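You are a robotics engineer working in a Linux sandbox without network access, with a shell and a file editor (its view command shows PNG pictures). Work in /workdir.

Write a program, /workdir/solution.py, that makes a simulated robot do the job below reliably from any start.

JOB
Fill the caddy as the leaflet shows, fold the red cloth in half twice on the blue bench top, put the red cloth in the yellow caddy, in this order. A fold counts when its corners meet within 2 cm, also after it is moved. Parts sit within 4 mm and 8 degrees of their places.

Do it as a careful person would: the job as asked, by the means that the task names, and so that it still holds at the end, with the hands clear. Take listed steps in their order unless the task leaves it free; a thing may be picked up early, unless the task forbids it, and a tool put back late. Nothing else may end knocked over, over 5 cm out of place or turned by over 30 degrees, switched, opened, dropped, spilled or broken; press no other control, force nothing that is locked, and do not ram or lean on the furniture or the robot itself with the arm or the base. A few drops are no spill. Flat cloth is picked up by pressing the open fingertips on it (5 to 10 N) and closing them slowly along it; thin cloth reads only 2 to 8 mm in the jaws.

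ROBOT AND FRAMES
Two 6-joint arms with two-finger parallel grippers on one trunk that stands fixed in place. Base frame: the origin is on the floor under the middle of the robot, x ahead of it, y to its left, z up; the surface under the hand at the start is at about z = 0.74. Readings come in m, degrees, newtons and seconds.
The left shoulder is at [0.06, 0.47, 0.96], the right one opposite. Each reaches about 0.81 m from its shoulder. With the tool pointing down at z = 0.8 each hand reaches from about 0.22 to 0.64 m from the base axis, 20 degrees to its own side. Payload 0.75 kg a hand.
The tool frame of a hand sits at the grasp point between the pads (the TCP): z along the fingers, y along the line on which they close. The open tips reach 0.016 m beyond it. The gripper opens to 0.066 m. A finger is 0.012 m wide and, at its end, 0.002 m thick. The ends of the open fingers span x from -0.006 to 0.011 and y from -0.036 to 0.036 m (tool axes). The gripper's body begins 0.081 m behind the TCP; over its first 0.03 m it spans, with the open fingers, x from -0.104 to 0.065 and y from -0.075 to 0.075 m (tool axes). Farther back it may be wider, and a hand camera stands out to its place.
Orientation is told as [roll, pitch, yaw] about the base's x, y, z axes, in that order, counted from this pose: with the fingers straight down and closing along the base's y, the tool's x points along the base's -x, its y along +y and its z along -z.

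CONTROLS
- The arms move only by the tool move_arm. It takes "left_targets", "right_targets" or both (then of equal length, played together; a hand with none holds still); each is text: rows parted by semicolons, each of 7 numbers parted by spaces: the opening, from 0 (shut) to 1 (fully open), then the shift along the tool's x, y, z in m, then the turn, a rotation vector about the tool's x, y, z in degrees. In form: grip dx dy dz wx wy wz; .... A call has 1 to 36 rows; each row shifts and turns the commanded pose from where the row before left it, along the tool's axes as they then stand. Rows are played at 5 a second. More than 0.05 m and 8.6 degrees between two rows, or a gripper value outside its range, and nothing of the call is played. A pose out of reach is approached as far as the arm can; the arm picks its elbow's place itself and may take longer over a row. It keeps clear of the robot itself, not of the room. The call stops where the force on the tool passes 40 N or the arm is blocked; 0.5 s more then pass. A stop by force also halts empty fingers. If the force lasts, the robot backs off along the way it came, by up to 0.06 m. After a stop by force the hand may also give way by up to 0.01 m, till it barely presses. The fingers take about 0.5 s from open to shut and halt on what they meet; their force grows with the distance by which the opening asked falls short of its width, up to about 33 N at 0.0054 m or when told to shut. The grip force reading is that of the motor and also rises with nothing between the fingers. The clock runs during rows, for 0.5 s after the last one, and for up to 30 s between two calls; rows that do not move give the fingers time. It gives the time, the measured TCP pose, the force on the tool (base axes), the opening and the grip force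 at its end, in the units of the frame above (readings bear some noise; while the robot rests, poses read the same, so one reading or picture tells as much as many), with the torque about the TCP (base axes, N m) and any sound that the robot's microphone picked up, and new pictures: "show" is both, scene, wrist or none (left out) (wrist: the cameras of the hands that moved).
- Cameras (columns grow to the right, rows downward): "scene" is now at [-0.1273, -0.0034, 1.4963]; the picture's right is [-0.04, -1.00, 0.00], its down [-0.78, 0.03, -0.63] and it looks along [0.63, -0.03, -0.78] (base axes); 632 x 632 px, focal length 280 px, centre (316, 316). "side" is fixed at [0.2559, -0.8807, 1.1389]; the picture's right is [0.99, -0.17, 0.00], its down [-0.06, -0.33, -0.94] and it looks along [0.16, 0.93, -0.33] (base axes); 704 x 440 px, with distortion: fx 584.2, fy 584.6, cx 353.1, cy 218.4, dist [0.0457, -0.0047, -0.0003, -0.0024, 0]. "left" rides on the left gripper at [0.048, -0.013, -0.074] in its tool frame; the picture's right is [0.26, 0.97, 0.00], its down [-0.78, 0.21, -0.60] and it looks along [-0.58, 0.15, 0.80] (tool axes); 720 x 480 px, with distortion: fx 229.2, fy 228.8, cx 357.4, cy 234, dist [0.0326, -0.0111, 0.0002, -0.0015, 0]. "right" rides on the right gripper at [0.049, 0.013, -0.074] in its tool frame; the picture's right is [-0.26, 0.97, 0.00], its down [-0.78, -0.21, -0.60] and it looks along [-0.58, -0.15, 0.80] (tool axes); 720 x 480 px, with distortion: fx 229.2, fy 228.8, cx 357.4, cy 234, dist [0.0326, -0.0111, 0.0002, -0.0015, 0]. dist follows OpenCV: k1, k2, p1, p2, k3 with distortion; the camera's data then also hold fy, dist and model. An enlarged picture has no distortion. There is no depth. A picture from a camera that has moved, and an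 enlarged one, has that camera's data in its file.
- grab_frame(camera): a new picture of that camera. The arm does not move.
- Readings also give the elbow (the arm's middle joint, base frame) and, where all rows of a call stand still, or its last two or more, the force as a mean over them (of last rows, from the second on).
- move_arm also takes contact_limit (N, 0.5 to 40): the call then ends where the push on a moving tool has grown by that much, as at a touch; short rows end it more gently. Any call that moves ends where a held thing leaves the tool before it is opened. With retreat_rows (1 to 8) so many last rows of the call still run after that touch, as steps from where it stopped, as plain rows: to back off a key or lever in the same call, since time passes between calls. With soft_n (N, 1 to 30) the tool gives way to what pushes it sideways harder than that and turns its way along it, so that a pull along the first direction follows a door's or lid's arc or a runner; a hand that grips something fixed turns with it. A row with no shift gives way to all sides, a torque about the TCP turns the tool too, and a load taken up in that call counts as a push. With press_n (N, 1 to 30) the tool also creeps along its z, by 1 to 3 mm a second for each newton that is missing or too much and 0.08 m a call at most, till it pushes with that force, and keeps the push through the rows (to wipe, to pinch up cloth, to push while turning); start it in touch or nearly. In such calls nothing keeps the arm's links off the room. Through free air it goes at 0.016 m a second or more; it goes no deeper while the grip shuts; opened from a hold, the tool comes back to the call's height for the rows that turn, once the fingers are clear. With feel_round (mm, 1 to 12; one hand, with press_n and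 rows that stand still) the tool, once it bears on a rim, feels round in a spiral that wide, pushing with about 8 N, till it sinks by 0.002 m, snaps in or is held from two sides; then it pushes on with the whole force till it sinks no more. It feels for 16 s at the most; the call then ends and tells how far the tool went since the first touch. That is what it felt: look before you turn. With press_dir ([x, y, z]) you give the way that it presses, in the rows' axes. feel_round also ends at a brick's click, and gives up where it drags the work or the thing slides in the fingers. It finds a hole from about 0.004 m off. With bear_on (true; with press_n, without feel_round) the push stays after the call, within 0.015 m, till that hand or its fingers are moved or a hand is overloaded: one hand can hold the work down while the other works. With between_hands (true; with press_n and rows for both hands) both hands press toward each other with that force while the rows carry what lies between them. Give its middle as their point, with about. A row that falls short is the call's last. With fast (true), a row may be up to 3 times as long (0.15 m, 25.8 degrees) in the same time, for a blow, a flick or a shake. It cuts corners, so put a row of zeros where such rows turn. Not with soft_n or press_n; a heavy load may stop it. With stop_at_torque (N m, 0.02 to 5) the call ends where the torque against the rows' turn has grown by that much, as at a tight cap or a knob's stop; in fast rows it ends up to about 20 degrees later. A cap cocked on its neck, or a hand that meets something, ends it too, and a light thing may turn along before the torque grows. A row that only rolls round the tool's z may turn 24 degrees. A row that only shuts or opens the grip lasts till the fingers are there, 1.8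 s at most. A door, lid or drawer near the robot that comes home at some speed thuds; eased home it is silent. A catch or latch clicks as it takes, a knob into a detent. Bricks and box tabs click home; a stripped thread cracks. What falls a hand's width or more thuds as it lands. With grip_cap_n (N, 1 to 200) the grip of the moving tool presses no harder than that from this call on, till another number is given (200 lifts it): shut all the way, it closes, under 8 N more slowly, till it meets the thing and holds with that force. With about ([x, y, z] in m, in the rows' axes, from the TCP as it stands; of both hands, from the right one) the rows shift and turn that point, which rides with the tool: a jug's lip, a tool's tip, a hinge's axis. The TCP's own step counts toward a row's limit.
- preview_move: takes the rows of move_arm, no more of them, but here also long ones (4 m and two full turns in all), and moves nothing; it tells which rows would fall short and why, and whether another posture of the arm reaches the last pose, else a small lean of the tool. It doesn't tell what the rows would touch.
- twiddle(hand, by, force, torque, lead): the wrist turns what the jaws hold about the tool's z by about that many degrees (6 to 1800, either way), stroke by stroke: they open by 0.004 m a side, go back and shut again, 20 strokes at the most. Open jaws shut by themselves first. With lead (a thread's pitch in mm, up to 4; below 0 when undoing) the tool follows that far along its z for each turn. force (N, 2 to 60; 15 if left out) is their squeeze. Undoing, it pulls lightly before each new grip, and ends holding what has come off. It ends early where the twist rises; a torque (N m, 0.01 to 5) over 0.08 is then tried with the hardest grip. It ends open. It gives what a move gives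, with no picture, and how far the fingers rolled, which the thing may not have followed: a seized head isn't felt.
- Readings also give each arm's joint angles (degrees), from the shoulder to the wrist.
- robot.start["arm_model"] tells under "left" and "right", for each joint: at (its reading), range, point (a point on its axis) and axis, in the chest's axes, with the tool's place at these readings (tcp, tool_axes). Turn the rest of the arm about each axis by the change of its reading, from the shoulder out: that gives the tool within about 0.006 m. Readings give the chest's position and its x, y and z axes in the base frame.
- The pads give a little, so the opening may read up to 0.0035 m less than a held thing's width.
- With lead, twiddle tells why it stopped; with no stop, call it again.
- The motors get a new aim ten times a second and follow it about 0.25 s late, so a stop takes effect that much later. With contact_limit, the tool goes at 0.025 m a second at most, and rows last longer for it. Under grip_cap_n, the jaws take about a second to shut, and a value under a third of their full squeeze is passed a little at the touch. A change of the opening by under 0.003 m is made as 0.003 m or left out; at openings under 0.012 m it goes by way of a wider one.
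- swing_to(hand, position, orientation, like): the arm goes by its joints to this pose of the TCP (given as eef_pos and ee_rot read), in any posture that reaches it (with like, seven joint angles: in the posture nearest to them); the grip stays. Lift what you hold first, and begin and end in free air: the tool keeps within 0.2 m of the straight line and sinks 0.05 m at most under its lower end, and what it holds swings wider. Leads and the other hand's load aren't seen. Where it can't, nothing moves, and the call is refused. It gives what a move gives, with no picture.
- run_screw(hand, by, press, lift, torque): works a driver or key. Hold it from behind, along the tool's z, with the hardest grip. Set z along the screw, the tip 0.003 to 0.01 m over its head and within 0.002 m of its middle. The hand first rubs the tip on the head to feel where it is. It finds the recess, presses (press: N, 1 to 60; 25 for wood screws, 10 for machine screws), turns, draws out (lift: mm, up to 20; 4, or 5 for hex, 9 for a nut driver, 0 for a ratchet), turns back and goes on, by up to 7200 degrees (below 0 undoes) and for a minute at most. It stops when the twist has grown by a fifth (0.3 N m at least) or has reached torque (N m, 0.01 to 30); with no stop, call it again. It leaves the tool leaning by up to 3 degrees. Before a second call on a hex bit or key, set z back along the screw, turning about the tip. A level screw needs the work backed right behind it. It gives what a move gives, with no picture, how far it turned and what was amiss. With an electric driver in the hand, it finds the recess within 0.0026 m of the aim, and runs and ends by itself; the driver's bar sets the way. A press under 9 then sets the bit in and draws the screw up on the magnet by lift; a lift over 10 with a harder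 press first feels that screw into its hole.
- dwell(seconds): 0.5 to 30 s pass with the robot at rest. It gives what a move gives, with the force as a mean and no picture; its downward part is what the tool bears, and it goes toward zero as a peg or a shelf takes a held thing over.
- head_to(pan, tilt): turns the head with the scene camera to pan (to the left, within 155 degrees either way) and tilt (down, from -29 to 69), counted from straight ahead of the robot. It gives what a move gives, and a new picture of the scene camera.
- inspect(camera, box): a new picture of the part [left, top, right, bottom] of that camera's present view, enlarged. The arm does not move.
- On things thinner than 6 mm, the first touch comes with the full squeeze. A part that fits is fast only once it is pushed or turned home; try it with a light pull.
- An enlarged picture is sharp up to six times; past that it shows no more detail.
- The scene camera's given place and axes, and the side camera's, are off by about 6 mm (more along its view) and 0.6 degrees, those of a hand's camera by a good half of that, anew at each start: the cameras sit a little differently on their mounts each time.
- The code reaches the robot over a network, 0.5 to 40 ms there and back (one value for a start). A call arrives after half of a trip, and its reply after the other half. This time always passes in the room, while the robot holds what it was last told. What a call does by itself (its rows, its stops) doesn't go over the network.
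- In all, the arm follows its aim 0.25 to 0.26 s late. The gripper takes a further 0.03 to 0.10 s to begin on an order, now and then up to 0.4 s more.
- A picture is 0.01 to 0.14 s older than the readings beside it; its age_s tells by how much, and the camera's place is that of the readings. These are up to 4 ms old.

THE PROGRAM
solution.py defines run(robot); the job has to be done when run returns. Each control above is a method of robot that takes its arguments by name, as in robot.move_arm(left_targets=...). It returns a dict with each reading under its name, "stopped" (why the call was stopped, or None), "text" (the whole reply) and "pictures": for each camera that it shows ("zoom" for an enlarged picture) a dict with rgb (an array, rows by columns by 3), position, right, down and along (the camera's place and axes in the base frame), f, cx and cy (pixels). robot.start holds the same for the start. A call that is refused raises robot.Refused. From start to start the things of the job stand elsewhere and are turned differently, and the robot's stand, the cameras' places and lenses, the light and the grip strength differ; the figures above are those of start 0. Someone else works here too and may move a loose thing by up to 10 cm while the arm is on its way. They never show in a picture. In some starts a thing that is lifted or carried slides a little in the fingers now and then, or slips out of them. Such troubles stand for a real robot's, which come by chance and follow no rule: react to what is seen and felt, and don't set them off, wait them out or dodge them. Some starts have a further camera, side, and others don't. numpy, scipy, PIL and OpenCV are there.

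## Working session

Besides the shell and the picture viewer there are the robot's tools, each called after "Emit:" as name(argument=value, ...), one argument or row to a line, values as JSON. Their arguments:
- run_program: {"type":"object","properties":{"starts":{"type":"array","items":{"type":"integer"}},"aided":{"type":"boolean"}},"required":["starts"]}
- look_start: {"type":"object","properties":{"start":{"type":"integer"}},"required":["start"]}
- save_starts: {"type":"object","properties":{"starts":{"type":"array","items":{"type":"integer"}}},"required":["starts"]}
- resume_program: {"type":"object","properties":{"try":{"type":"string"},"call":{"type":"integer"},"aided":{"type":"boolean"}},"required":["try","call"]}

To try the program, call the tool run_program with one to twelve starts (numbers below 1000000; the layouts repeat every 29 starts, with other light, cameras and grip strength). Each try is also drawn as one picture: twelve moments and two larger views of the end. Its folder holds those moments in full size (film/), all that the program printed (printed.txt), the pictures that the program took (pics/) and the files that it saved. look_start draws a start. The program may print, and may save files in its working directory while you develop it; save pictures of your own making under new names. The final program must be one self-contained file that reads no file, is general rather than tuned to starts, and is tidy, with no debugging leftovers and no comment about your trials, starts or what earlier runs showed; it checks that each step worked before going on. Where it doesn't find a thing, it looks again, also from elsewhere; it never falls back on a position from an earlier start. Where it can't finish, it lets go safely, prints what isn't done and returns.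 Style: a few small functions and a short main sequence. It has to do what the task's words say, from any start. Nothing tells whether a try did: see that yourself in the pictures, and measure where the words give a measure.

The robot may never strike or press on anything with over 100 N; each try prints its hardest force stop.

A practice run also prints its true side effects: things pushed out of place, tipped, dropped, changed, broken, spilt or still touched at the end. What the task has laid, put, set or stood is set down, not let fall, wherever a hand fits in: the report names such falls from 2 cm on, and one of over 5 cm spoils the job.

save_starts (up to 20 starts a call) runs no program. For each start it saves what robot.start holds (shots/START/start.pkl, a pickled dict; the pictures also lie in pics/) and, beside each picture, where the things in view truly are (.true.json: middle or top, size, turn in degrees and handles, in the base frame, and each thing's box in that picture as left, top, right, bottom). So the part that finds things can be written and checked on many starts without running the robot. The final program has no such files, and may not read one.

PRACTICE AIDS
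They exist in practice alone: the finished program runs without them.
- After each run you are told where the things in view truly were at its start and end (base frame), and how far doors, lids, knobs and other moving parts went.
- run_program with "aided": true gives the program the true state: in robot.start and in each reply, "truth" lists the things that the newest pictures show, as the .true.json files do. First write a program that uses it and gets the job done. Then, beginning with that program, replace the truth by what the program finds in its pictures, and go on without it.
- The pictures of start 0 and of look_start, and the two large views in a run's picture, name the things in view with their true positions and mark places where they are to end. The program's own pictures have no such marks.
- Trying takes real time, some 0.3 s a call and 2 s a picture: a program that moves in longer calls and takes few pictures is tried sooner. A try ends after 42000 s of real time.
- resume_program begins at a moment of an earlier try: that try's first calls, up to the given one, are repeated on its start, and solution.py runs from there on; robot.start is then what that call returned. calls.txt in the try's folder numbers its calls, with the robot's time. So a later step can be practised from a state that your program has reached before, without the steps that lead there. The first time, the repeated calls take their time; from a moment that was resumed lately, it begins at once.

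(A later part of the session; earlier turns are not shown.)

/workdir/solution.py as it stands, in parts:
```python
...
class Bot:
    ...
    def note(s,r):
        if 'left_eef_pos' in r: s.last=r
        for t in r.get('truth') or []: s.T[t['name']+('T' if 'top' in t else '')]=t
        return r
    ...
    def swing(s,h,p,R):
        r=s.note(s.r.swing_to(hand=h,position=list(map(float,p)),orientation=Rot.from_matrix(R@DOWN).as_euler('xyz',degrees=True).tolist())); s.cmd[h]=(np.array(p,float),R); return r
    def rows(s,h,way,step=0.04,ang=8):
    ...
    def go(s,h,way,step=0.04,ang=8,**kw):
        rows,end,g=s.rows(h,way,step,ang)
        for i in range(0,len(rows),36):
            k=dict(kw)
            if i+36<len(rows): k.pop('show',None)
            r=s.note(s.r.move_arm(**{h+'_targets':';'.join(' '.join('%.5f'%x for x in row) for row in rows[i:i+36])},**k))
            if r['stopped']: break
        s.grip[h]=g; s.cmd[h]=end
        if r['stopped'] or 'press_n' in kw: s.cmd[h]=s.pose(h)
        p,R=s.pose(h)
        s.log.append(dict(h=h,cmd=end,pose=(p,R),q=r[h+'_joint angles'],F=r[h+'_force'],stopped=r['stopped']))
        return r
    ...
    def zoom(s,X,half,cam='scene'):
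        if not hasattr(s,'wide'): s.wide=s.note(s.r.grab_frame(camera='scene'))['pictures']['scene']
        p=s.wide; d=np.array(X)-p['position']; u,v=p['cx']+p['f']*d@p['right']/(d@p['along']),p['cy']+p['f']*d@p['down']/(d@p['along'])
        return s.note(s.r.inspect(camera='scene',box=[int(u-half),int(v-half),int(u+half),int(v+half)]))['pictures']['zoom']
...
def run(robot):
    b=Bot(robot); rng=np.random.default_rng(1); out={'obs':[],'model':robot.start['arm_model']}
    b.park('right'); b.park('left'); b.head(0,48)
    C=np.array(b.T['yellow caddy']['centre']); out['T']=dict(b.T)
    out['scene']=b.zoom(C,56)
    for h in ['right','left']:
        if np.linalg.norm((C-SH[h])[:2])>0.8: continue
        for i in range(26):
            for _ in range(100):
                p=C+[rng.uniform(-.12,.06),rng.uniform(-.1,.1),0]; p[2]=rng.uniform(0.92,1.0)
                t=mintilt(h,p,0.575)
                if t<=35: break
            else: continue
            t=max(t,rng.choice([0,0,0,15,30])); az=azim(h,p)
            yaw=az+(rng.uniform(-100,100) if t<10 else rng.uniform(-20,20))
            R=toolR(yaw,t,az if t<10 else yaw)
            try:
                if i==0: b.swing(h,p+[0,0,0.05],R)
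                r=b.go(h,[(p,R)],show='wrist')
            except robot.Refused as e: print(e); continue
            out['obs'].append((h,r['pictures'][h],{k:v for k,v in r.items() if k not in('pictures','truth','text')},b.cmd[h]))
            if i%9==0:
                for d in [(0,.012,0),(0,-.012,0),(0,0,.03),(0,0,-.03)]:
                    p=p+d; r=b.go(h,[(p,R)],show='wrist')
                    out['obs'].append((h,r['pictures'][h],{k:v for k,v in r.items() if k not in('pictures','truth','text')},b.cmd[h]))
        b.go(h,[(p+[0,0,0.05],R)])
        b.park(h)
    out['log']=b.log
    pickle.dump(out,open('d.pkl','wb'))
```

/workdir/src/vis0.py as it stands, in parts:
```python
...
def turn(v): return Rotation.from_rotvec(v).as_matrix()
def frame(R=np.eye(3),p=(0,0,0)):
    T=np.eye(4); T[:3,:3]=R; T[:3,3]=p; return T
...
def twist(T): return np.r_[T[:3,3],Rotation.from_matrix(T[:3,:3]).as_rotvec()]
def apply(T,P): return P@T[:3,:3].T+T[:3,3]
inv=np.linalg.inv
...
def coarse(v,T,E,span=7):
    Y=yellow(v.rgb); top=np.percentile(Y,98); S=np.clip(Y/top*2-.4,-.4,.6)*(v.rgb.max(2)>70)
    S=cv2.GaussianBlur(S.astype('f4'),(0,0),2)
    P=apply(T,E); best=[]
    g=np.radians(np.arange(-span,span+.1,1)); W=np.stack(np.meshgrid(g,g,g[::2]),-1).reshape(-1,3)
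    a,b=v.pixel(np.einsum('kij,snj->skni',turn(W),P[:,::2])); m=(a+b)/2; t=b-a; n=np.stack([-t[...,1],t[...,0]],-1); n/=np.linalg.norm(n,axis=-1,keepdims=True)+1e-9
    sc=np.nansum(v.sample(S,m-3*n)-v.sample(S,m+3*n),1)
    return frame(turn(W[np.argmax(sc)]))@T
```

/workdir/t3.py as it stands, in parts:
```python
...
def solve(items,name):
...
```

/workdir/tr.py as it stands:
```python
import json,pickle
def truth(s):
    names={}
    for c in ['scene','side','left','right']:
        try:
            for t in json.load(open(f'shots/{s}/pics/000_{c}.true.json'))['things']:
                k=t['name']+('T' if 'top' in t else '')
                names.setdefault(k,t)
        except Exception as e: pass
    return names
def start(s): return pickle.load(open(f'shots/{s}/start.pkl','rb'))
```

```bash
cd /workdir; cat > t4.py <<'E'
import sys,pickle; sys.path.insert(0,'src')
from vis0 import *
np.set_printoptions(precision=2,suppress=True,linewidth=190)
JJ=[0,1,3,4,5,6]
def fk(m,q):
    T=np.eye(4); out=[]
    for k,j in enumerate(JJ):
        p=np.array(m['point'][j])+[0,0,.96]; a=np.array(m['axis'][j]); a/=np.linalg.norm(a)
        out.append((apply(T,p),T[:3,:3]@a))
        R=turn(a*(q[k]-np.radians(m['at'][j]))); T=T@frame(R,p-R@p)
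    T=T@frame(Rotation.from_matrix(np.array(m['tool_axes']).T).as_matrix(),np.array(m['tcp'])+[0,0,.96])
    return T,np.array([np.r_[np.cross(a,T[:3,3]-p),a] for p,a in out]).T,out
def ik(m,T,q):
    for _ in range(6):
        S,J,_=fk(m,q); q=q+np.linalg.solve(J,np.r_[(T-S)[:3,3],twist(T@inv(S))[3:]])
    return q
for s in [4,33,13]:
  d=pickle.load(open(f'runs/007_start{s}/d.pkl','rb'))
  for h in ['right','left']:
    m=d['model'][h]; L=[l for l in d['log'] if l['h']==h]; D=[]; prev=None; fe=[]
    for l in L:
        q0=np.radians(l['q'])[JJ]; qm=ik(m,frame(l['pose'][1],l['pose'][0]),q0); qc=ik(m,frame(l['cmd'][1],l['cmd'][0]),q0)
        fe.append(np.degrees(qm-q0))
        T,J,js=fk(m,qm); com=T[:3,3]-.1*T[:3,2]
        if prev is not None:
            Tp=prev[1]; Tc=frame(l['cmd'][1],l['cmd'][0]); k=min(1,0.03/np.linalg.norm((Tp-Tc)[:3,3]))
            qb=ik(m,frame(Tc[:3,:3]@turn(k*twist(inv(Tc)@Tp)[3:]),Tc[:3,3]+k*(Tp-Tc)[:3,3]),qc)
            D.append((np.degrees(qm-qc),np.degrees(qc-qb),np.degrees(qm-prev[0]),[np.cross(com-p,[0,0,-1])@a for p,a in js]))
        prev=(qm,frame(l['cmd'][1],l['cmd'][0]))
    D=np.array(D); print(s,h,'fk err',np.mean(fe,0),np.std(fe,0))
    for j in range(6):
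        up=(D[:,1,j]>.3)&(D[:,2,j]>1); dn=(D[:,1,j]<-.3)&(D[:,2,j]<-1)
        print('   ',j,'up %.2f %.2f'%(D[up,0,j].mean(),D[up,0,j].std()),'dn %.2f %.2f'%(D[dn,0,j].mean(),D[dn,0,j].std()),'range',D[:,0,j].min().round(2),D[:,0,j].max().round(2),'lever',D[:,3,j].mean().round(2))
E
python3 t4.py 2>/dev/null
```

```text
4 right fk err [-0.   -0.01  0.02 -0.   -0.02 -0.  ] [0.03 0.05 0.08 0.05 0.06 0.05]
    0 up -0.15 0.07 dn 0.16 0.06 range -0.24 0.3 lever 0.0
    1 up 0.13 0.20 dn 2.88 0.27 range -0.32 3.45 lever 0.54
    2 up -0.30 0.36 dn 1.18 0.41 range -1.25 2.05 lever 0.32
    3 up -0.23 0.15 dn 0.29 0.23 range -0.48 0.75 lever 0.0
    4 up -0.39 0.32 dn 0.39 0.26 range -1.05 0.94 lever 0.02
    5 up -0.29 0.07 dn 0.34 0.16 range -0.44 0.58 lever 0.0
4 left fk err [ 0. -0. -0. -0.  0.  0.] [0.04 0.05 0.09 0.05 0.07 0.05]
    0 up -0.17 0.10 dn 0.16 0.05 range -0.46 0.23 lever 0.0
    1 up 0.36 0.15 dn 2.76 0.04 range -0.01 3.34 lever 0.57
    2 up -0.38 0.18 dn 1.07 0.41 range -0.74 1.9 lever 0.33
    3 up -0.22 0.11 dn 0.23 0.29 range -0.41 0.98 lever -0.0
    4 up -0.35 0.27 dn 0.47 0.26 range -1.08 0.89 lever 0.03
    5 up -0.32 0.19 dn 0.19 0.13 range -0.85 0.41 lever -0.0
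33 right fk err [-0.01 -0.01  0.02  0.01 -0.01 -0.  ] [0.03 0.04 0.06 0.05 0.06 0.06]
    0 up -0.11 0.08 dn 0.15 0.10 range -0.27 0.36 lever 0.0
    1 up 0.17 0.19 dn 2.78 0.26 range -0.18 3.19 lever 0.54
    2 up -0.32 0.47 dn 0.91 0.65 range -1.46 1.68 lever 0.32
    3 up -0.22 0.15 dn 0.32 0.26 range -0.48 0.72 lever 0.0
    4 up -0.29 0.38 dn 0.54 0.37 range -0.73 1.28 lever 0.02
    5 up -0.36 0.21 dn 0.36 0.17 range -0.7 0.63 lever 0.0
33 left fk err [ 0.01  0.01  0.01 -0.01 -0.    0.02] [0.03 0.05 0.08 0.05 0.07 0.05]
    0 up -0.14 0.10 dn 0.14 0.10 range -0.33 0.32 lever 0.0
    1 up 0.45 0.26 dn 3.05 0.08 range 0.02 3.16 lever 0.57
    2 up -0.46 0.48 dn 1.13 0.47 range -1.27 1.8 lever 0.33
    3 up -0.35 0.16 dn 0.24 0.14 range -0.56 0.46 lever -0.0
    4 up -0.36 0.32 dn 0.43 0.24 range -0.88 0.87 lever 0.03
    5 up -0.28 0.19 dn 0.29 0.15 range -0.61 0.53 lever 0.0
13 right fk err [ 0.02  0.02 -0.02 -0.    0.01  0.01] [0.03 0.05 0.07 0.06 0.07 0.05]
    0 up -0.19 0.17 dn 0.21 0.09 range -0.6 0.31 lever 0.0
    1 up 0.36 0.24 dn 2.61 0.25 range -0.08 3.08 lever 0.52
    2 up -0.34 0.19 dn 0.79 0.34 range -0.73 1.75 lever 0.32
    3 up -0.09 0.17 dn 0.31 0.33 range -0.27 1.04 lever 0.0
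    4 up -0.14 0.24 dn 0.47 0.32 range -0.7 1.04 lever 0.03
    5 up -0.50 0.39 dn 0.19 0.25 range -1.54 0.52 lever -0.0
13 left fk err [-0.01 -0.01  0.02  0.01 -0.01 -0.02] [0.03 0.05 0.08 0.05 0.07 0.06]
    0 up -0.17 0.06 dn 0.14 0.07 range -0.31 0.28 lever 0.0
    1 up 0.42 0.29 dn 2.91 0.28 range -0.05 3.42 lever 0.6
    2 up -0.17 0.38 dn 0.98 0.45 range -0.88 2.31 lever 0.35
    3 up -0.35 0.22 dn 0.23 0.15 range -0.65 0.5 lever 0.0
    4 up -0.34 0.35 dn 0.28 0.25 range -1.16 0.87 lever 0.05
    5 up -0.31 0.23 dn 0.34 0.15 range -0.64 0.65 lever -0.0
```

```bash
cd /workdir; cat > src/a_base.py <<'E'
"""Fill the sampling caddy, fold the cloth twice and lay it in the caddy.

Poses are 4 x 4 matrices in the base frame; lengths are in metres.
"""
import itertools

import cv2
import numpy as np
from scipy.spatial.transform import Rotation

inv, norm, rad = np.linalg.inv, np.linalg.norm, np.radians
UP = np.array([0.0, 0.0, 1.0])
DOWN = np.diag([-1.0, 1.0, -1.0])   # the tool's axes with the fingers straight down
BENCH = 0.74
RIM = 0.034                         # height of the caddy's block of holes
FLOOR = 0.005                       # height of the caddy's floor
HOLES = {                           # x, y and radius in the caddy's frame, as the leaflet shows
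    "red": (0.1, -0.099, 0.0185), "green": (0.1, -0.052, 0.0185),
    "blue": (0.1, -0.005, 0.0185), "purple": (0.1, 0.042, 0.0185),
    "spirit": (0.1, 0.079, 0.0134), "thermometer": (0.0825, 0.109, 0.0077),
    "marker": (0.1175, 0.109, 0.0077)}


class Trouble(Exception):
    """A step did not work."""


# ---------------------------------------------------------------- geometry

def turn(vector):
    return Rotation.from_rotvec(vector).as_matrix()


def frame(axes=np.eye(3), origin=(0, 0, 0)):
    pose = np.eye(4)
    pose[:3, :3], pose[:3, 3] = axes, origin
    return pose


def nudge(step):
    """The pose of a shift and a rotation vector."""
    return frame(turn(step[3:6]), step[:3])


def twist(pose):
    return np.r_[pose[:3, 3], Rotation.from_matrix(pose[:3, :3]).as_rotvec()]


def apply(pose, points):
    return np.asarray(points) @ pose[:3, :3].T + pose[:3, 3]


def shifted(pose, by):
    return frame(pose[:3, :3], pose[:3, 3] + by)


def gap(start, goal):
    """Shift and rotation vector from one pose to another, in base axes."""
    return np.r_[(goal - start)[:3, 3], twist(goal @ inv(start))[3:]]


def blend(start, goal, share):
    step = gap(start, goal) * share
    return frame(turn(step[3:]) @ start[:3, :3], start[:3, 3] + step[:3])


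def unit(vector):
    return vector / (norm(vector, axis=-1, keepdims=True) + 1e-12)


def heading(vector):
    return np.arctan2(vector[1], vector[0])


def along(angle):
    return np.array([np.cos(angle), np.sin(angle), 0.0])


def tool_pose(point, yaw, tilt=0.0):
    """The fingers lean from straight down toward `yaw` and close level, across it."""
    return frame(turn(UP * yaw) @ turn([0, -tilt, 0]) @ DOWN, point)


def slopes(function, at):
    """The value of a function and its Jacobian."""
    value = function(at)
    return value, np.stack([(function(at + 1e-5 * e) - value) / 1e-5 for e in np.eye(len(at))], 1)


E
cat > src/b_view.py <<'E'
# ---------------------------------------------------------------- pictures

class View:
    """A picture with its camera's pose and lens."""

    def __init__(self, picture):
        axes = np.c_[picture["right"], picture["down"], picture["along"]]
        self.rgb = cv2.GaussianBlur(picture["rgb"].astype(np.float32), (0, 0), 0.8)
        self.told = frame(Rotation.from_matrix(axes).as_matrix(), picture["position"])
        self.pose = self.told
        self.focal = np.array([picture["f"], picture.get("fy", picture["f"])])
        self.centre = np.array([picture["cx"], picture["cy"]]) - 0.5
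        self.dist = np.array(picture.get("dist", np.zeros(5)), float)

    def pixel(self, points, pose=None):
        """Where points of the base frame show; those behind the camera fall outside."""
        local = apply(inv(self.pose if pose is None else pose), points)
        x, y = (np.clip(local[..., i] / np.maximum(local[..., 2], 1e-4), -2.2, 2.2) for i in (0, 1))
        k1, k2, p1, p2, k3 = self.dist
        r = np.minimum(x * x + y * y, 4)
        k = 1 + r * (k1 + r * (k2 + r * k3))
        return self.centre + self.focal * np.stack(
            [x * k + 2 * p1 * x * y + p2 * (r + 2 * x * x), y * k + p1 * (r + 2 * y * y) + 2 * p2 * x * y], -1)

    def on_plane(self, pixel, height):
        """The point at a given height that shows at a pixel of an undistorted picture."""
        ray = self.pose[:3, :3] @ np.r_[(pixel - self.centre) / self.focal, 1]
        return self.pose[:3, 3] + ray * (height - self.pose[2, 3]) / ray[2]

    def box(self, points):
        """The part of the picture that holds the points."""
        pixels, size = self.pixel(points), np.array(self.rgb.shape[1::-1])
        low, high = np.clip(pixels.min(0), 0, size), np.clip(pixels.max(0), 0, size)
        half = size / 2 * np.clip(((high - low) / size).max(), 1 / 6, 1)
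        middle = np.clip((low + high) / 2, half, size - half)
        return [int(round(v)) for v in np.r_[middle - half, middle + half]]


def sample(image, pixels):
    pixels = pixels.astype(np.float32)
    return cv2.remap(image, pixels[..., 0], pixels[..., 1], cv2.INTER_LINEAR, borderValue=(np.nan,) * 4)


def yellowness(rgb):
    """About 1 on the caddy's top faces, less on its sides, below 0 on the bench."""
    yellow = np.minimum(rgb[..., 0], rgb[..., 1]) - rgb[..., 2]
    return yellow / max(np.percentile(yellow, 98), 40)


def middles(ends):
    """Middle and outward normal of short edges given by the pixels of their two ends."""
    return ends.mean(0), unit((ends[1] - ends[0])[..., ::-1] * [-1, 1])


def fit_edges(project, strength, spread, reaches):
    """Fit a model's edges to a picture.

    project(x) gives the edges' ends in pixels, strength(pixels) the step across them along
    rows of pixels; spread is the prior's deviation of x. Gives x, its information matrix and
    which edges were met.
    """
    x, prior = np.zeros(len(spread)), np.diag(1 / np.square(spread))
    for reach in reaches:
        middle, normal = middles(project(x))
        steps = np.arange(-reach - 2, reach + 2.1, 0.5)
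        step = np.nan_to_num(strength(middle[:, None] + steps[:, None] * normal[:, None]))
        steps, rows = steps[2:-2], np.arange(len(middle))
        best = np.argmax((step * np.exp(-0.5 * (steps / reach) ** 2))[:, 1:-1], 1) + 1
        before, peak, after = (step[rows, best + i] for i in (-1, 0, 1))
        seen = (peak > 1) & (peak >= before) & (peak >= after)
        fine = 0.25 * np.clip((before - after) / np.minimum(before - 2 * peak + after, -1e-6), -2, 2)
        found = middle + (steps[best] + fine)[:, None] * normal
        for scale in reach / np.array([3, 3, 5, 5]):
            miss, slope = slopes(lambda y: ((project(y).mean(0) - found) * normal).sum(1), x)
            weight = seen / (2 * scale * (1 + (miss / scale) ** 2)) ** 2
            information = slope.T @ (slope * weight[:, None])
            x = x - np.linalg.solve(information + prior, slope.T @ (weight * miss) + prior @ x)
    return x, information, seen & (np.abs(miss) < reaches[-1] / 3)


# ---------------------------------------------------------------- the caddy

def caddy_edges():
    """Short edges round the caddy's top faces, which lie to their left."""
    block = [(0.07, -0.124), (0.13, -0.124), (0.13, 0.124), (0.07, 0.124), (0.07, -0.124)]
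    wall = [(0.06, 0.124), (-0.13, 0.124), (-0.13, -0.124), (0.06, -0.124)]
    points, ways = [], []
    for corners, height in ((block, RIM), (wall, 0.0255)):
        for a, b in itertools.pairwise(np.c_[corners, [height] * len(corners)]):
            count = int(norm(b - a) / 0.007)
            points += [a + (b - a) * (i + 0.5) / count for i in range(count)]
            ways += [unit(b - a)] * count
    for (x, y, radius), angle in itertools.product(HOLES.values(), rad(np.arange(0, 360, 15))):
        points.append([x, y, RIM] + along(angle) * (0.0227 if radius > 0.015 else radius))
        ways.append(along(angle - np.pi / 2))
    return np.array(points) + 0.0005 * np.array([-1, 1])[:, None, None] * ways


CADDY_EDGES = caddy_edges()


def best_overlap(view, poses):
    """Of many poses of the caddy, the one whose edges lie best on the picture's."""
    score = np.clip(2 * yellowness(view.rgb) - 0.4, -0.4, 0.6) * (view.rgb.max(2) > 60)
    score = cv2.GaussianBlur(score.astype(np.float32), (0, 0), 2)
    points = np.einsum("kij,snj->skni", poses[:, :3, :3], CADDY_EDGES[:, ::2]) + poses[:, None, :3, 3]
    middle, normal = middles(view.pixel(points))
    return poses[np.argmax(np.nansum(sample(score, middle - 3 * normal) - sample(score, middle + 3 * normal), 1))]


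def fit_caddy(view, caddy, spread=(0.01, 0.04), reaches=(14, 8, 5, 3, 3)):
    """The camera pose from which the caddy looks as it does, its information, and the edges met."""
    yellow, edges = yellowness(view.rgb), apply(caddy, CADDY_EDGES)

    def strength(pixels):
        rows = sample(yellow, pixels)
        return (rows[:, :-4] - rows[:, 4:]) / 0.12 * (rows[:, 2:-2] > 0.3)

    x, information, met = fit_edges(lambda x: view.pixel(edges, view.pose @ nudge(x)),
                                    strength, np.repeat(spread, 3), reaches)
    return view.pose @ nudge(x), information, met


def find_caddy(view):
    """Search a scene picture for the caddy: its pose, as well as that camera's pose is known."""
    mask = cv2.morphologyEx((yellowness(view.rgb) > 0.3).astype(np.uint8), cv2.MORPH_CLOSE, np.ones((5, 5)))
    outline = max(cv2.findContours(mask, cv2.RETR_EXTERNAL, cv2.CHAIN_APPROX_SIMPLE)[0], key=cv2.contourArea)
    ground = np.array([view.on_plane(p, BENCH + 0.02)[:2] for p in cv2.convexHull(outline)[:, 0]])
    middle, _, angle = cv2.minAreaRect(ground.astype(np.float32) * 1000)
    shifts = np.arange(-0.018, 0.019, 0.003)
    return best_overlap(view, np.array([
        frame(axes, (middle[0] / 1000 + dx, middle[1] / 1000 + dy, BENCH))
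        for axes in turn(rad(angle + np.add.outer([0, 90, 180, 270], [-3, -1.5, 0, 1.5, 3])).reshape(-1, 1) * UP)
        for dx in shifts for dy in shifts]))


def levelled(pose):
    """The same pose, flat on the bench."""
    return frame(turn(UP * heading(pose[:, 0])), (pose[0, 3], pose[1, 3], BENCH))


E
cat > src/c_arm.py <<'E'
# ---------------------------------------------------------------- the arms

JOINTS = [0, 1, 3, 4, 5, 6]
STRETCH = 0.588                     # the wrist's greatest working distance from the shoulder
WRIST = 0.2                         # from the wrist to the TCP


class Arm:
    """One arm. It learns how the true hand differs from the readings and makes up for friction."""

    def __init__(self, cell, side):
        self.cell, self.side = cell, side
        model, chest = cell.reply["arm_model"][side], np.array(cell.reply["chest position"])
        self.pivots = np.array(model["point"])[JOINTS] + chest
        self.axes = unit(np.array(model["axis"])[JOINTS])
        self.zero = rad(model["at"])[JOINTS]
        self.limits = rad(model["range"])[JOINTS]
        self.rest = frame(Rotation.from_matrix(np.transpose(model["tool_axes"])).as_matrix(), model["tcp"] + chest)
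        self.shoulder = self.pivots[1]
        self.aim = self.read()
        self.mount = inv(self.aim) @ View(cell.reply["pictures"][side]).told
        # Errors: six joint offsets, the camera's mount, and the arm's place in the scene camera's frame.
        self.errors = np.zeros(16)
        self.doubt = np.diag(np.square([0.01, 0.012, 0.02, 0.04, 0.03, 0.04, 0.003, 0.003, 0.004,
                                        0.006, 0.006, 0.006, 0.008, 0.008, 0.002, 0.01]))
        self.leaning = np.zeros(6)  # the way each joint moved last
        self.grip = 1.0

    def reading(self, name):
        return self.cell.reply[f"{self.side}_{name}"]

    def read(self):
        axes = Rotation.from_euler("xyz", self.reading("ee_rot"), degrees=True).as_matrix()
        return frame(axes @ DOWN, self.reading("eef_pos"))

    def chain(self, angles):
        """The tool's pose at these joint angles, and its Jacobian."""
        pose, pivots, axes = np.eye(4), [], []
        for pivot, axis, spin in zip(self.pivots, self.axes, turn(self.axes * (angles - self.zero)[:, None])):
            pivots.append(apply(pose, pivot))
            axes.append(pose[:3, :3] @ axis)
            pose = pose @ frame(spin, pivot - spin @ pivot)
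        pose = pose @ self.rest
        return pose, np.c_[np.cross(axes, pose[:3, 3] - pivots), axes].T

    def solve(self, goal, angles):
        """Joint angles near the given ones that reach the goal."""
        for _ in range(40):
            pose, jacobian = self.chain(angles)
            miss = gap(pose, goal)
            if norm(miss) < 2e-5:
                return angles
            step = np.linalg.solve(jacobian.T @ jacobian + 1e-6 * np.eye(6), jacobian.T @ miss)
            angles = angles + step * min(1, 0.3 / norm(step))
        raise Trouble(f"the {self.side} hand can't reach {goal[:3, 3].round(2)}")

    def angles(self):
        return self.solve(self.read(), rad(self.reading("joint angles"))[JOINTS])

    def stand(self, errors):
        return frame(turn(UP * errors[15]), errors[12:15] + self.shoulder) @ frame(origin=-self.shoulder)

    def hand(self, angles=None, errors=None):
        """The true pose of the tool."""
        errors = self.errors if errors is None else errors
        return self.stand(errors) @ self.chain((self.angles() if angles is None else angles) + errors[:6])[0]

    def eye(self, angles=None, errors=None):
        """The true pose of the hand's camera."""
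        return self.hand(angles, errors) @ self.mount @ nudge((self.errors if errors is None else errors)[6:12])

    def motors(self, goal, near):
        """The joint readings at which the tool truly is at the goal."""
        return self.solve(inv(self.stand(self.errors)) @ goal, near + self.errors[:6]) - self.errors[:6]

    def learn(self, angles, eye, information):
        """Update the errors from a measured camera pose (a Kalman step)."""
        miss, slope = slopes(lambda e: twist(inv(eye) @ self.eye(angles, e)), self.errors)
        noise = inv(information + np.eye(6)) + np.diag(np.repeat([0.0008, 0.0025], 3) ** 2)
        gain = self.doubt @ slope.T @ inv(slope @ self.doubt @ slope.T + noise)
        self.errors = self.errors - gain @ miss
        self.doubt = self.doubt - gain @ slope @ self.doubt + np.diag([1e-6] * 6 + [0] * 10)

    def lag(self, angles, leaning):
        """How far the joints rest from their aims, by weight and by friction."""
        lever = norm(self.chain(angles)[0][:2, 3] - self.shoulder[:2]) - 0.05 * abs(np.sin(angles[[1, 2, 4]].sum()))
        sag = np.array([0, 2.8 * lever, 0.35, 0, 0, 0])
        return rad(sag - leaning * np.array([0.13, 0.15 + 1.8 * lever, 0.55, 0.2, 0.3, 0.25]))

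    def bearing(self, point):
        return heading(point - self.shoulder)

    def reaches(self, pose, stretch=STRETCH):
        return norm(pose[:3, 3] - WRIST * pose[:3, 2] - self.shoulder) <= stretch

    def least_tilt(self, point):
        """The least lean from straight down with which the tool reaches a point (inf: it can't)."""
        return next((tilt for tilt in rad(np.arange(0, 71, 2))
                     if self.reaches(tool_pose(point, self.bearing(point), tilt))), np.inf)

    def aims(self, path):
        """The poses to command so that the tool truly follows a path."""
        angles = self.angles()
        bias = angles - self.solve(self.aim, angles) - self.lag(angles, self.leaning)
        aims = []
        for pose in path:
            ahead = self.motors(pose, angles)
            self.leaning = np.where(np.abs(ahead - angles) > rad(0.04), np.sign(ahead - angles), self.leaning)
            angles = ahead
            aims.append(self.chain(angles - self.lag(angles, self.leaning) - bias)[0])
        return aims

    def move(self, *goals, **options):
        return self.cell.move({self: goals}, **options)

    def settle(self, goal, within=0.002, tries=4):
        for _ in range(tries):
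            if norm(gap(self.hand(), goal) * np.repeat([1, 0.1], 3)) < within:
                break
            self.move(goal)

    def jaws(self, *openings, **options):
        """Work the fingers, one row for each opening, while the tool stays."""
        return self.cell.play({self: [(self.aim, opening) for opening in openings]}, **options)

    def swing(self, goal):
        """Go through free air to a pose, by the joints; this also tells the arm's aim anew."""
        side = 1 if self.side == "left" else -1
        bearing = self.bearing(goal[:3, 3])
        spin = (bearing - heading(goal[:3, 1]) + 1.5 * np.pi) % (2 * np.pi) - np.pi
        before = self.angles()
        angles = self.motors(goal, np.array([-side * bearing, 0.4, 1.3, 0, 1.2, -side * spin]))
        self.leaning = np.sign(angles - before)
        aim = self.chain(angles - self.lag(angles, self.leaning))[0]
        euler = Rotation.from_matrix(aim[:3, :3] @ DOWN).as_euler("xyz", degrees=True)
        self.cell.call("swing_to", hand=self.side, position=aim[:3, 3].tolist(), orientation=euler.tolist(),
                       like=np.insert(np.degrees(angles), 2, 0).tolist())
        self.aim = aim

    def park(self):
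        side = 1 if self.side == "left" else -1
        self.swing(tool_pose((0.27, 0.62 * side, 1.08), rad(35 * side)))

    def look(self, points=None):
        """A picture of the hand's camera, enlarged on the points if any are given."""
        view = self.cell.picture(self.side, self.eye(), points)
        view.pose = self.eye()
        return view

    def sight(self, points=None):
        """Measure the camera's pose on the caddy and learn from it."""
        view, caddy = self.look(points), self.cell.caddy
        if self.doubt[3:6, 3:6].trace() > 1e-3:
            spins = turn(rad(list(itertools.product(range(-8, 9), range(-8, 9), range(-6, 7, 2)))))
            seen = best_overlap(view, np.array([view.pose @ frame(s) @ inv(view.pose) @ caddy for s in spins]))
            view.pose = caddy @ inv(seen) @ view.pose
        view.pose, information, met = fit_caddy(view, caddy)
        if met.sum() < 60:
            return None
        self.learn(self.angles(), view.pose, information)
        return view


class Cell:
    """The robot and what it knows of the bench."""

    def __init__(self, robot):
        self.robot, self.reply = robot, robot.start
        self.lenses = {name: View(picture) for name, picture in robot.start["pictures"].items()}
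        self.left, self.right = self.arms = [Arm(self, side) for side in ("left", "right")]
        self.scene_error = np.eye(4)
        self.caddy = None

    def call(self, control, **arguments):
        reply = getattr(self.robot, control)(**arguments)
        if "left_eef_pos" in reply:
            self.reply = reply
        return reply

    def picture(self, camera, pose, points):
        if points is None:
            return View(self.call("grab_frame", camera=camera)["pictures"][camera])
        self.lenses[camera].pose = pose
        return View(self.call("inspect", camera=camera, box=self.lenses[camera].box(points))["pictures"]["zoom"])

    def scene(self, points=None):
        """A picture of the scene camera, enlarged on the points if any are given."""
        view = self.picture("scene", self.scene_error @ self.lenses["scene"].told, points)
        view.pose = self.scene_error @ view.told
        return view

    def play(self, rows, **options):
        """Command each arm's list of (pose, opening). Tells why the call was stopped, if it was."""
        aims, texts = {arm: arm.aim for arm in rows}, {arm: [] for arm in rows}
        for row in zip(*rows.values()):
            steps = [gap(aims[arm], pose) for arm, (pose, _) in zip(rows, row)]
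            parts = 1 + int(max(max(norm(step[:3]) / 0.049, norm(step[3:]) / rad(8.4)) for step in steps))
            for arm, (pose, opening) in zip(rows, row):
                poses = [blend(aims[arm], pose, i / parts) for i in range(parts + 1)]
                for a, b in itertools.pairwise(poses):
                    step = twist(inv(a) @ b) * np.repeat([1, 180 / np.pi], 3)
                    texts[arm].append((" ".join(f"{v:.5f}" for v in [opening, *step]), b, opening))
                aims[arm] = pose
        for first in range(0, len(texts[arm]), 36):
            batch = {arm: text[first:first + 36] for arm, text in texts.items()}
            reply = self.call("move_arm", **options,
                              **{f"{arm.side}_targets": ";".join(r[0] for r in text) for arm, text in batch.items()})
            for arm, text in batch.items():
                line = (text[-1][1] - arm.aim)[:3, 3]
                _, arm.aim, arm.grip = text[-1]
                if reply["stopped"] or "press_n" in options:
                    line = unit(line) if reply["stopped"] else UP
                    arm.aim = shifted(arm.aim, line * (line @ (arm.read() - arm.aim)[:3, 3]))
            if reply["stopped"]:
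                return reply["stopped"]

    def move(self, goals, step=0.035, **options):
        """Take arms together along straight lines through their lists of true poses."""
        paths, starts = {arm: [] for arm in goals}, [arm.hand() for arm in goals]
        for ends in zip(*goals.values()):
            steps = [gap(a, b) for a, b in zip(starts, ends)]
            parts = 1 + int(max(max(norm(s[:3]) / step, norm(s[3:]) / rad(7)) for s in steps))
            for arm, a, b in zip(goals, starts, ends):
                paths[arm] += [blend(a, b, (i + 1) / parts) for i in range(parts)]
            starts = ends
        return self.play({arm: [(aim, arm.grip) for aim in arm.aims(path)] for arm, path in paths.items()}, **options)


def caddy_corners(caddy, margin=0.0):
    return apply(caddy, list(itertools.product((-0.13 - margin, 0.13 + margin), (-0.124 - margin, 0.124 + margin), (0, RIM))))


def survey(cell):
    """Find the caddy, and level the scene camera on it."""
    for arm in cell.arms:
        arm.park()
    cell.lenses["scene"] = wide = View(cell.call("head_to", pan=0, tilt=50)["pictures"]["scene"])
    view = cell.scene(caddy_corners(find_caddy(wide), 0.03))
    caddy = find_caddy(view)
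    pose, _, met = fit_caddy(view, caddy, (0.02, 0.03))
    seen = view.pose @ inv(pose) @ caddy
    cell.caddy = levelled(seen)
    cell.scene_error = cell.caddy @ inv(seen) @ cell.scene_error


def calibrate(arm):
    """Look at the caddy from several postures to learn the arm's errors."""
    middle = arm.cell.caddy[:3, 3]
    bearing = arm.bearing(middle)
    distance = norm((middle - arm.shoulder)[:2])
    for height, back, swerve, spin in ((0.28, 0.1, 0, 0), (0.2, 0.06, 0.12, -50), (0.2, 0.06, -0.12, 50), (0.24, 0.2, 0, 0)):
        point = arm.shoulder + along(bearing + swerve) * min(distance - back, 0.6 - back)
        point[2] = BENCH + height
        tilt = np.clip(np.arctan2(norm((middle - point)[:2]), height) - rad(30), 0, rad(30))
        pose = tool_pose(point, heading(middle - point), tilt) @ frame(turn(UP * rad(spin)))
        arm.swing(pose)
        arm.sight(caddy_corners(arm.cell.caddy, 0.04) if arm.doubt[3:6, 3:6].trace() < 1e-3 else None)


E
cat > src/x_dev.py <<'E'
import pickle
np.set_printoptions(precision=3,suppress=True,linewidth=170)
TRUTH={}
_call=Cell.call
def _spy(self,control,**a):
    r=_call(self,control,**a)
    for t in r.get('truth') or []: TRUTH[t['name']+('T' if 'top' in t else '')]=t
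    return r
Cell.call=_spy
U=np.repeat([1e3,57.3],3)
def say(arm,tag='',goal=None):
    H=arm.hand()
    print(tag,arm.side[0],'t',arm.cell.reply['time_s'],H[:3,3],'' if goal is None else (gap(goal,H)*U).round(1),'F',arm.reading('force'),'gap',arm.reading('finger_gap'),arm.reading('gripper_force'))
def to_scene(cell):
    t=TRUTH['yellow caddy']; return cell.caddy@inv(frame(turn(UP*rad(t['yaw'])),(*t['centre'][:2],BENCH)))
def cloth(cell,tag='',pic=True):
    if pic: cell.scene(np.array([[.15,.55,.74],[.65,-.1,.74],[.65,.55,.9],[.15,-.1,.74]])+[0,cell.caddy[1,3]+.25,0])
    t=TRUTH['red cloth']; c=apply(cell.G,t['own_corners'])
    print(tag,'cloth',(c-[0,0,.74]).__mul__(1000).round().astype(int).tolist(),t['top_z'],t.get('lies_open')); return c
E
cat > src/e4.py <<'E'
def pinch(arm,g,yaw,tilt=0,op=1.0,n=7,steps=10):
    P=tool_pose(np.r_[g[:2],BENCH+.018],yaw,tilt)
    arm.swing(shifted(P,UP*.1)); arm.jaws(op)
    arm.move(shifted(P,UP*.015)); arm.settle(shifted(P,UP*.012)); say(arm,'hover',P)
    arm.move(shifted(P,-UP*.02),step=.01,contact_limit=4); say(arm,'touch',P)
    d=list(P[2,:3]*-1)
    arm.jaws(op,op,op,press_n=n,press_dir=d); say(arm,'press',P)
    arm.jaws(*np.linspace(op,0,steps+1)[1:],0,0,press_n=n,press_dir=d,show='wrist'); say(arm,'shut',P)
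    return P
def run(robot):
    cell=Cell(robot); survey(cell); cell.G=to_scene(cell); print('gauge',twist(cell.G)*U)
    L=cell.left
    calibrate(L); print(np.degrees(L.errors[:6]),L.errors[6:12]*U,L.errors[12:]*1e3)
    L.park()
    for var in range(5):
        c=cloth(cell); mid=c.mean(0)
        A=(c[0]+c[3])/2; B=(c[1]+c[2])/2; u=unit(B-A); w=unit(c[3]-c[0])
        g,yaw,op=[(c[0]+u*.04+w*.015,heading(u)+np.pi/2,1),(c[3]+u*.035-w*.035,heading(u+w),1),(c[0]+u*.03+w*.03,heading(u+w),.7),(A+u*.04,heading(u)+np.pi/2,.7),(c[3]+u*.02-w*.04,heading(u),1)][var]
        P=pinch(L,g,yaw,op=op)
        L.move(shifted(P,UP*.05),shifted(P,UP*.08+u*.02),step=.015); say(L,'lift'); cloth(cell)
        L.move(shifted(P,UP*.008-u*.01),step=.02); L.jaws(.3,.6,op,op); L.move(shifted(P,UP*.1)); L.park()
    cloth(cell)
E
cat > mk.sh <<'E'
#!/bin/bash
cd /workdir; cat src/a_base.py src/b_view.py src/c_arm.py $(for f in "$@"; do echo src/$f.py; done) > solution.py; python3 -m py_compile solution.py; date
E
chmod +x mk.sh; ./mk.sh x_dev e4
python3 - <<'E'
import sys; sys.path.insert(0,'.')
from solution import *
from tr import *
class R:
    def __init__(s): s.start=start(0)
    def swing_to(s,**k): print(k); return {}
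c=Cell(R())
for a in c.arms:
    print(np.degrees(a.angles())); a.park(); a.swing(tool_pose((.4,a.shoulder[1]/2,.9),1.0)); a.swing(tool_pose((.4,a.shoulder[1]/2,.9),-1.5))
for s in [1,2,3,4,6,8,13,15,17,21,23,28]:
    d=pickle.load(open(f'runs/004_start{s}/d.pkl','rb')); t=d['T']['yellow caddy']
    W=frame(turn([0,0,np.radians(t['yaw'])]),[*t['centre'][:2],.74])
    v=View(d['caddy']); C=find_caddy(v); pose,_,met=fit_caddy(v,C,(.02,.03)); seen=v.pose@inv(pose)@C
    print(s,(gap(W,find_caddy(View(d['wide'])))*U)[[0,1,5]],gap(W,seen)*U,met.sum(),len(met))
E
```

```text
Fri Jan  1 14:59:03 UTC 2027
[51.791 16.264 73.984 -0.02  90.506 51.549]
{'hand': 'left', 'position': [0.266379909501456, 0.6172633875689228, 1.0849130307977095], 'orientation': [-0.18779263290613732, -0.8399228255110166, 34.867695991740646], 'like': [-35.56209110299304, -18.992008676234377, 0.0, 105.7866645095297, 0.0029804141238532447, 93.2585752407978, -0.6020855019694172]}
{'hand': 'left', 'position': [0.40030781549438316, 0.23511661627999061, 0.9009427283075852], 'orientation': [-0.3558262596433153, 0.19375230590115877, 57.76274892034723], 'like': [34.62922159495007, 16.675657825909987, 0.0, 99.1035646012042, 0.05416130271909025, 64.22522488068479, 91.864098729541]}
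{'hand': 'left', 'position': [0.4010172222586239, 0.23614810112645668, 0.9009424531873336], 'orientation': [0.39614470600771073, -0.08479795471664667, -86.15149868803955], 'like': [34.64982065257057, 16.68481745908403, 0.0, 99.08954380353177, -0.03741725049696974, 64.26192306531065, -51.31493758666635]}
[50.578  9.508 79.796 -0.033 91.439 50.538]
{'hand': 'right', 'position': [0.266378709407938, -0.617266462646566, 1.0849070482505396], 'orientation': [0.18848185960034894, -0.8392731335889827, -34.86765160526521], 'like': [-35.519544193602854, -19.028997535037767, 0.0, 105.80479163727469, 0.0026771622475559916, 93.26740714409598, -0.5578523171520343]}
{'hand': 'right', 'position': [0.40030793847052015, -0.2352156012132311, 0.9009428622102825], 'orientation': [0.025018234747364407, -0.4046573810678213, 57.328446478414264], 'like': [34.65609549193809, 16.67537187684834, 0.0, 99.09236485082702, -0.014723546479391484, 64.2719687834548, -22.66996598747555]}
{'hand': 'right', 'position': [0.40030834633422563, -0.23521610653146718, 0.9009432823630963], 'orientation': [0.21929743020702877, 0.340795003326433, -86.41055386407281], 'like': [34.64128554096393, 16.67882340556061, 0.0, 99.08708350836389, 0.04872837575033883, 64.20779228861123, 120.52708018761274]}
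1 [  19.424 -629.409  -15.102] [-7.795 -9.888 -7.3   -0.106  0.355 -0.264] 190 343
2 [  37.979 -587.06    77.368] [ -3.796 -11.278  -2.58   -0.467   0.412  -0.607] 204 343
3 [  12.742 -625.048   57.945] [ -2.502 -13.41   -1.337  -0.305   0.193  -0.092] 192 343
4 [  77.973 -707.297  -96.554] [ 6.357 12.088  6.954  0.946 -0.559 -0.093] 200 343
6 [ 122.508 -345.901  120.806] [ 8.431  8.374  6.931 -0.111 -0.348  0.674] 235 343
8 [ -28.751 -687.843  -52.919] [ -7.062   2.085 -11.084   0.626   0.262  -0.192] 224 343
13 [  53.401 -722.174  176.941] [ 1.936  4.057  0.452 -0.439 -0.09   0.49 ] 216 343
15 [  29.985 -636.3     37.454] [-3.398 -4.338 10.133 -0.009 -0.104 -0.68 ] 254 343
17 [ 463.713 -866.514 -132.553] [ 5.837 -5.118  6.94  -0.128 -0.355 -0.072] 267 343
21 [ 216.911 -411.59   149.11 ] [ 6.084 -3.799  3.704 -0.262 -0.326  0.222] 236 343
23 [  62.575 -554.464  170.133] [ 10.569  12.168 -11.523   0.738  -0.432  -0.238] 229 343
28 [ -24.834 -629.687    0.368] [ -3.922 -15.643  -3.258  -0.363   0.409  -0.487] 218 343
```

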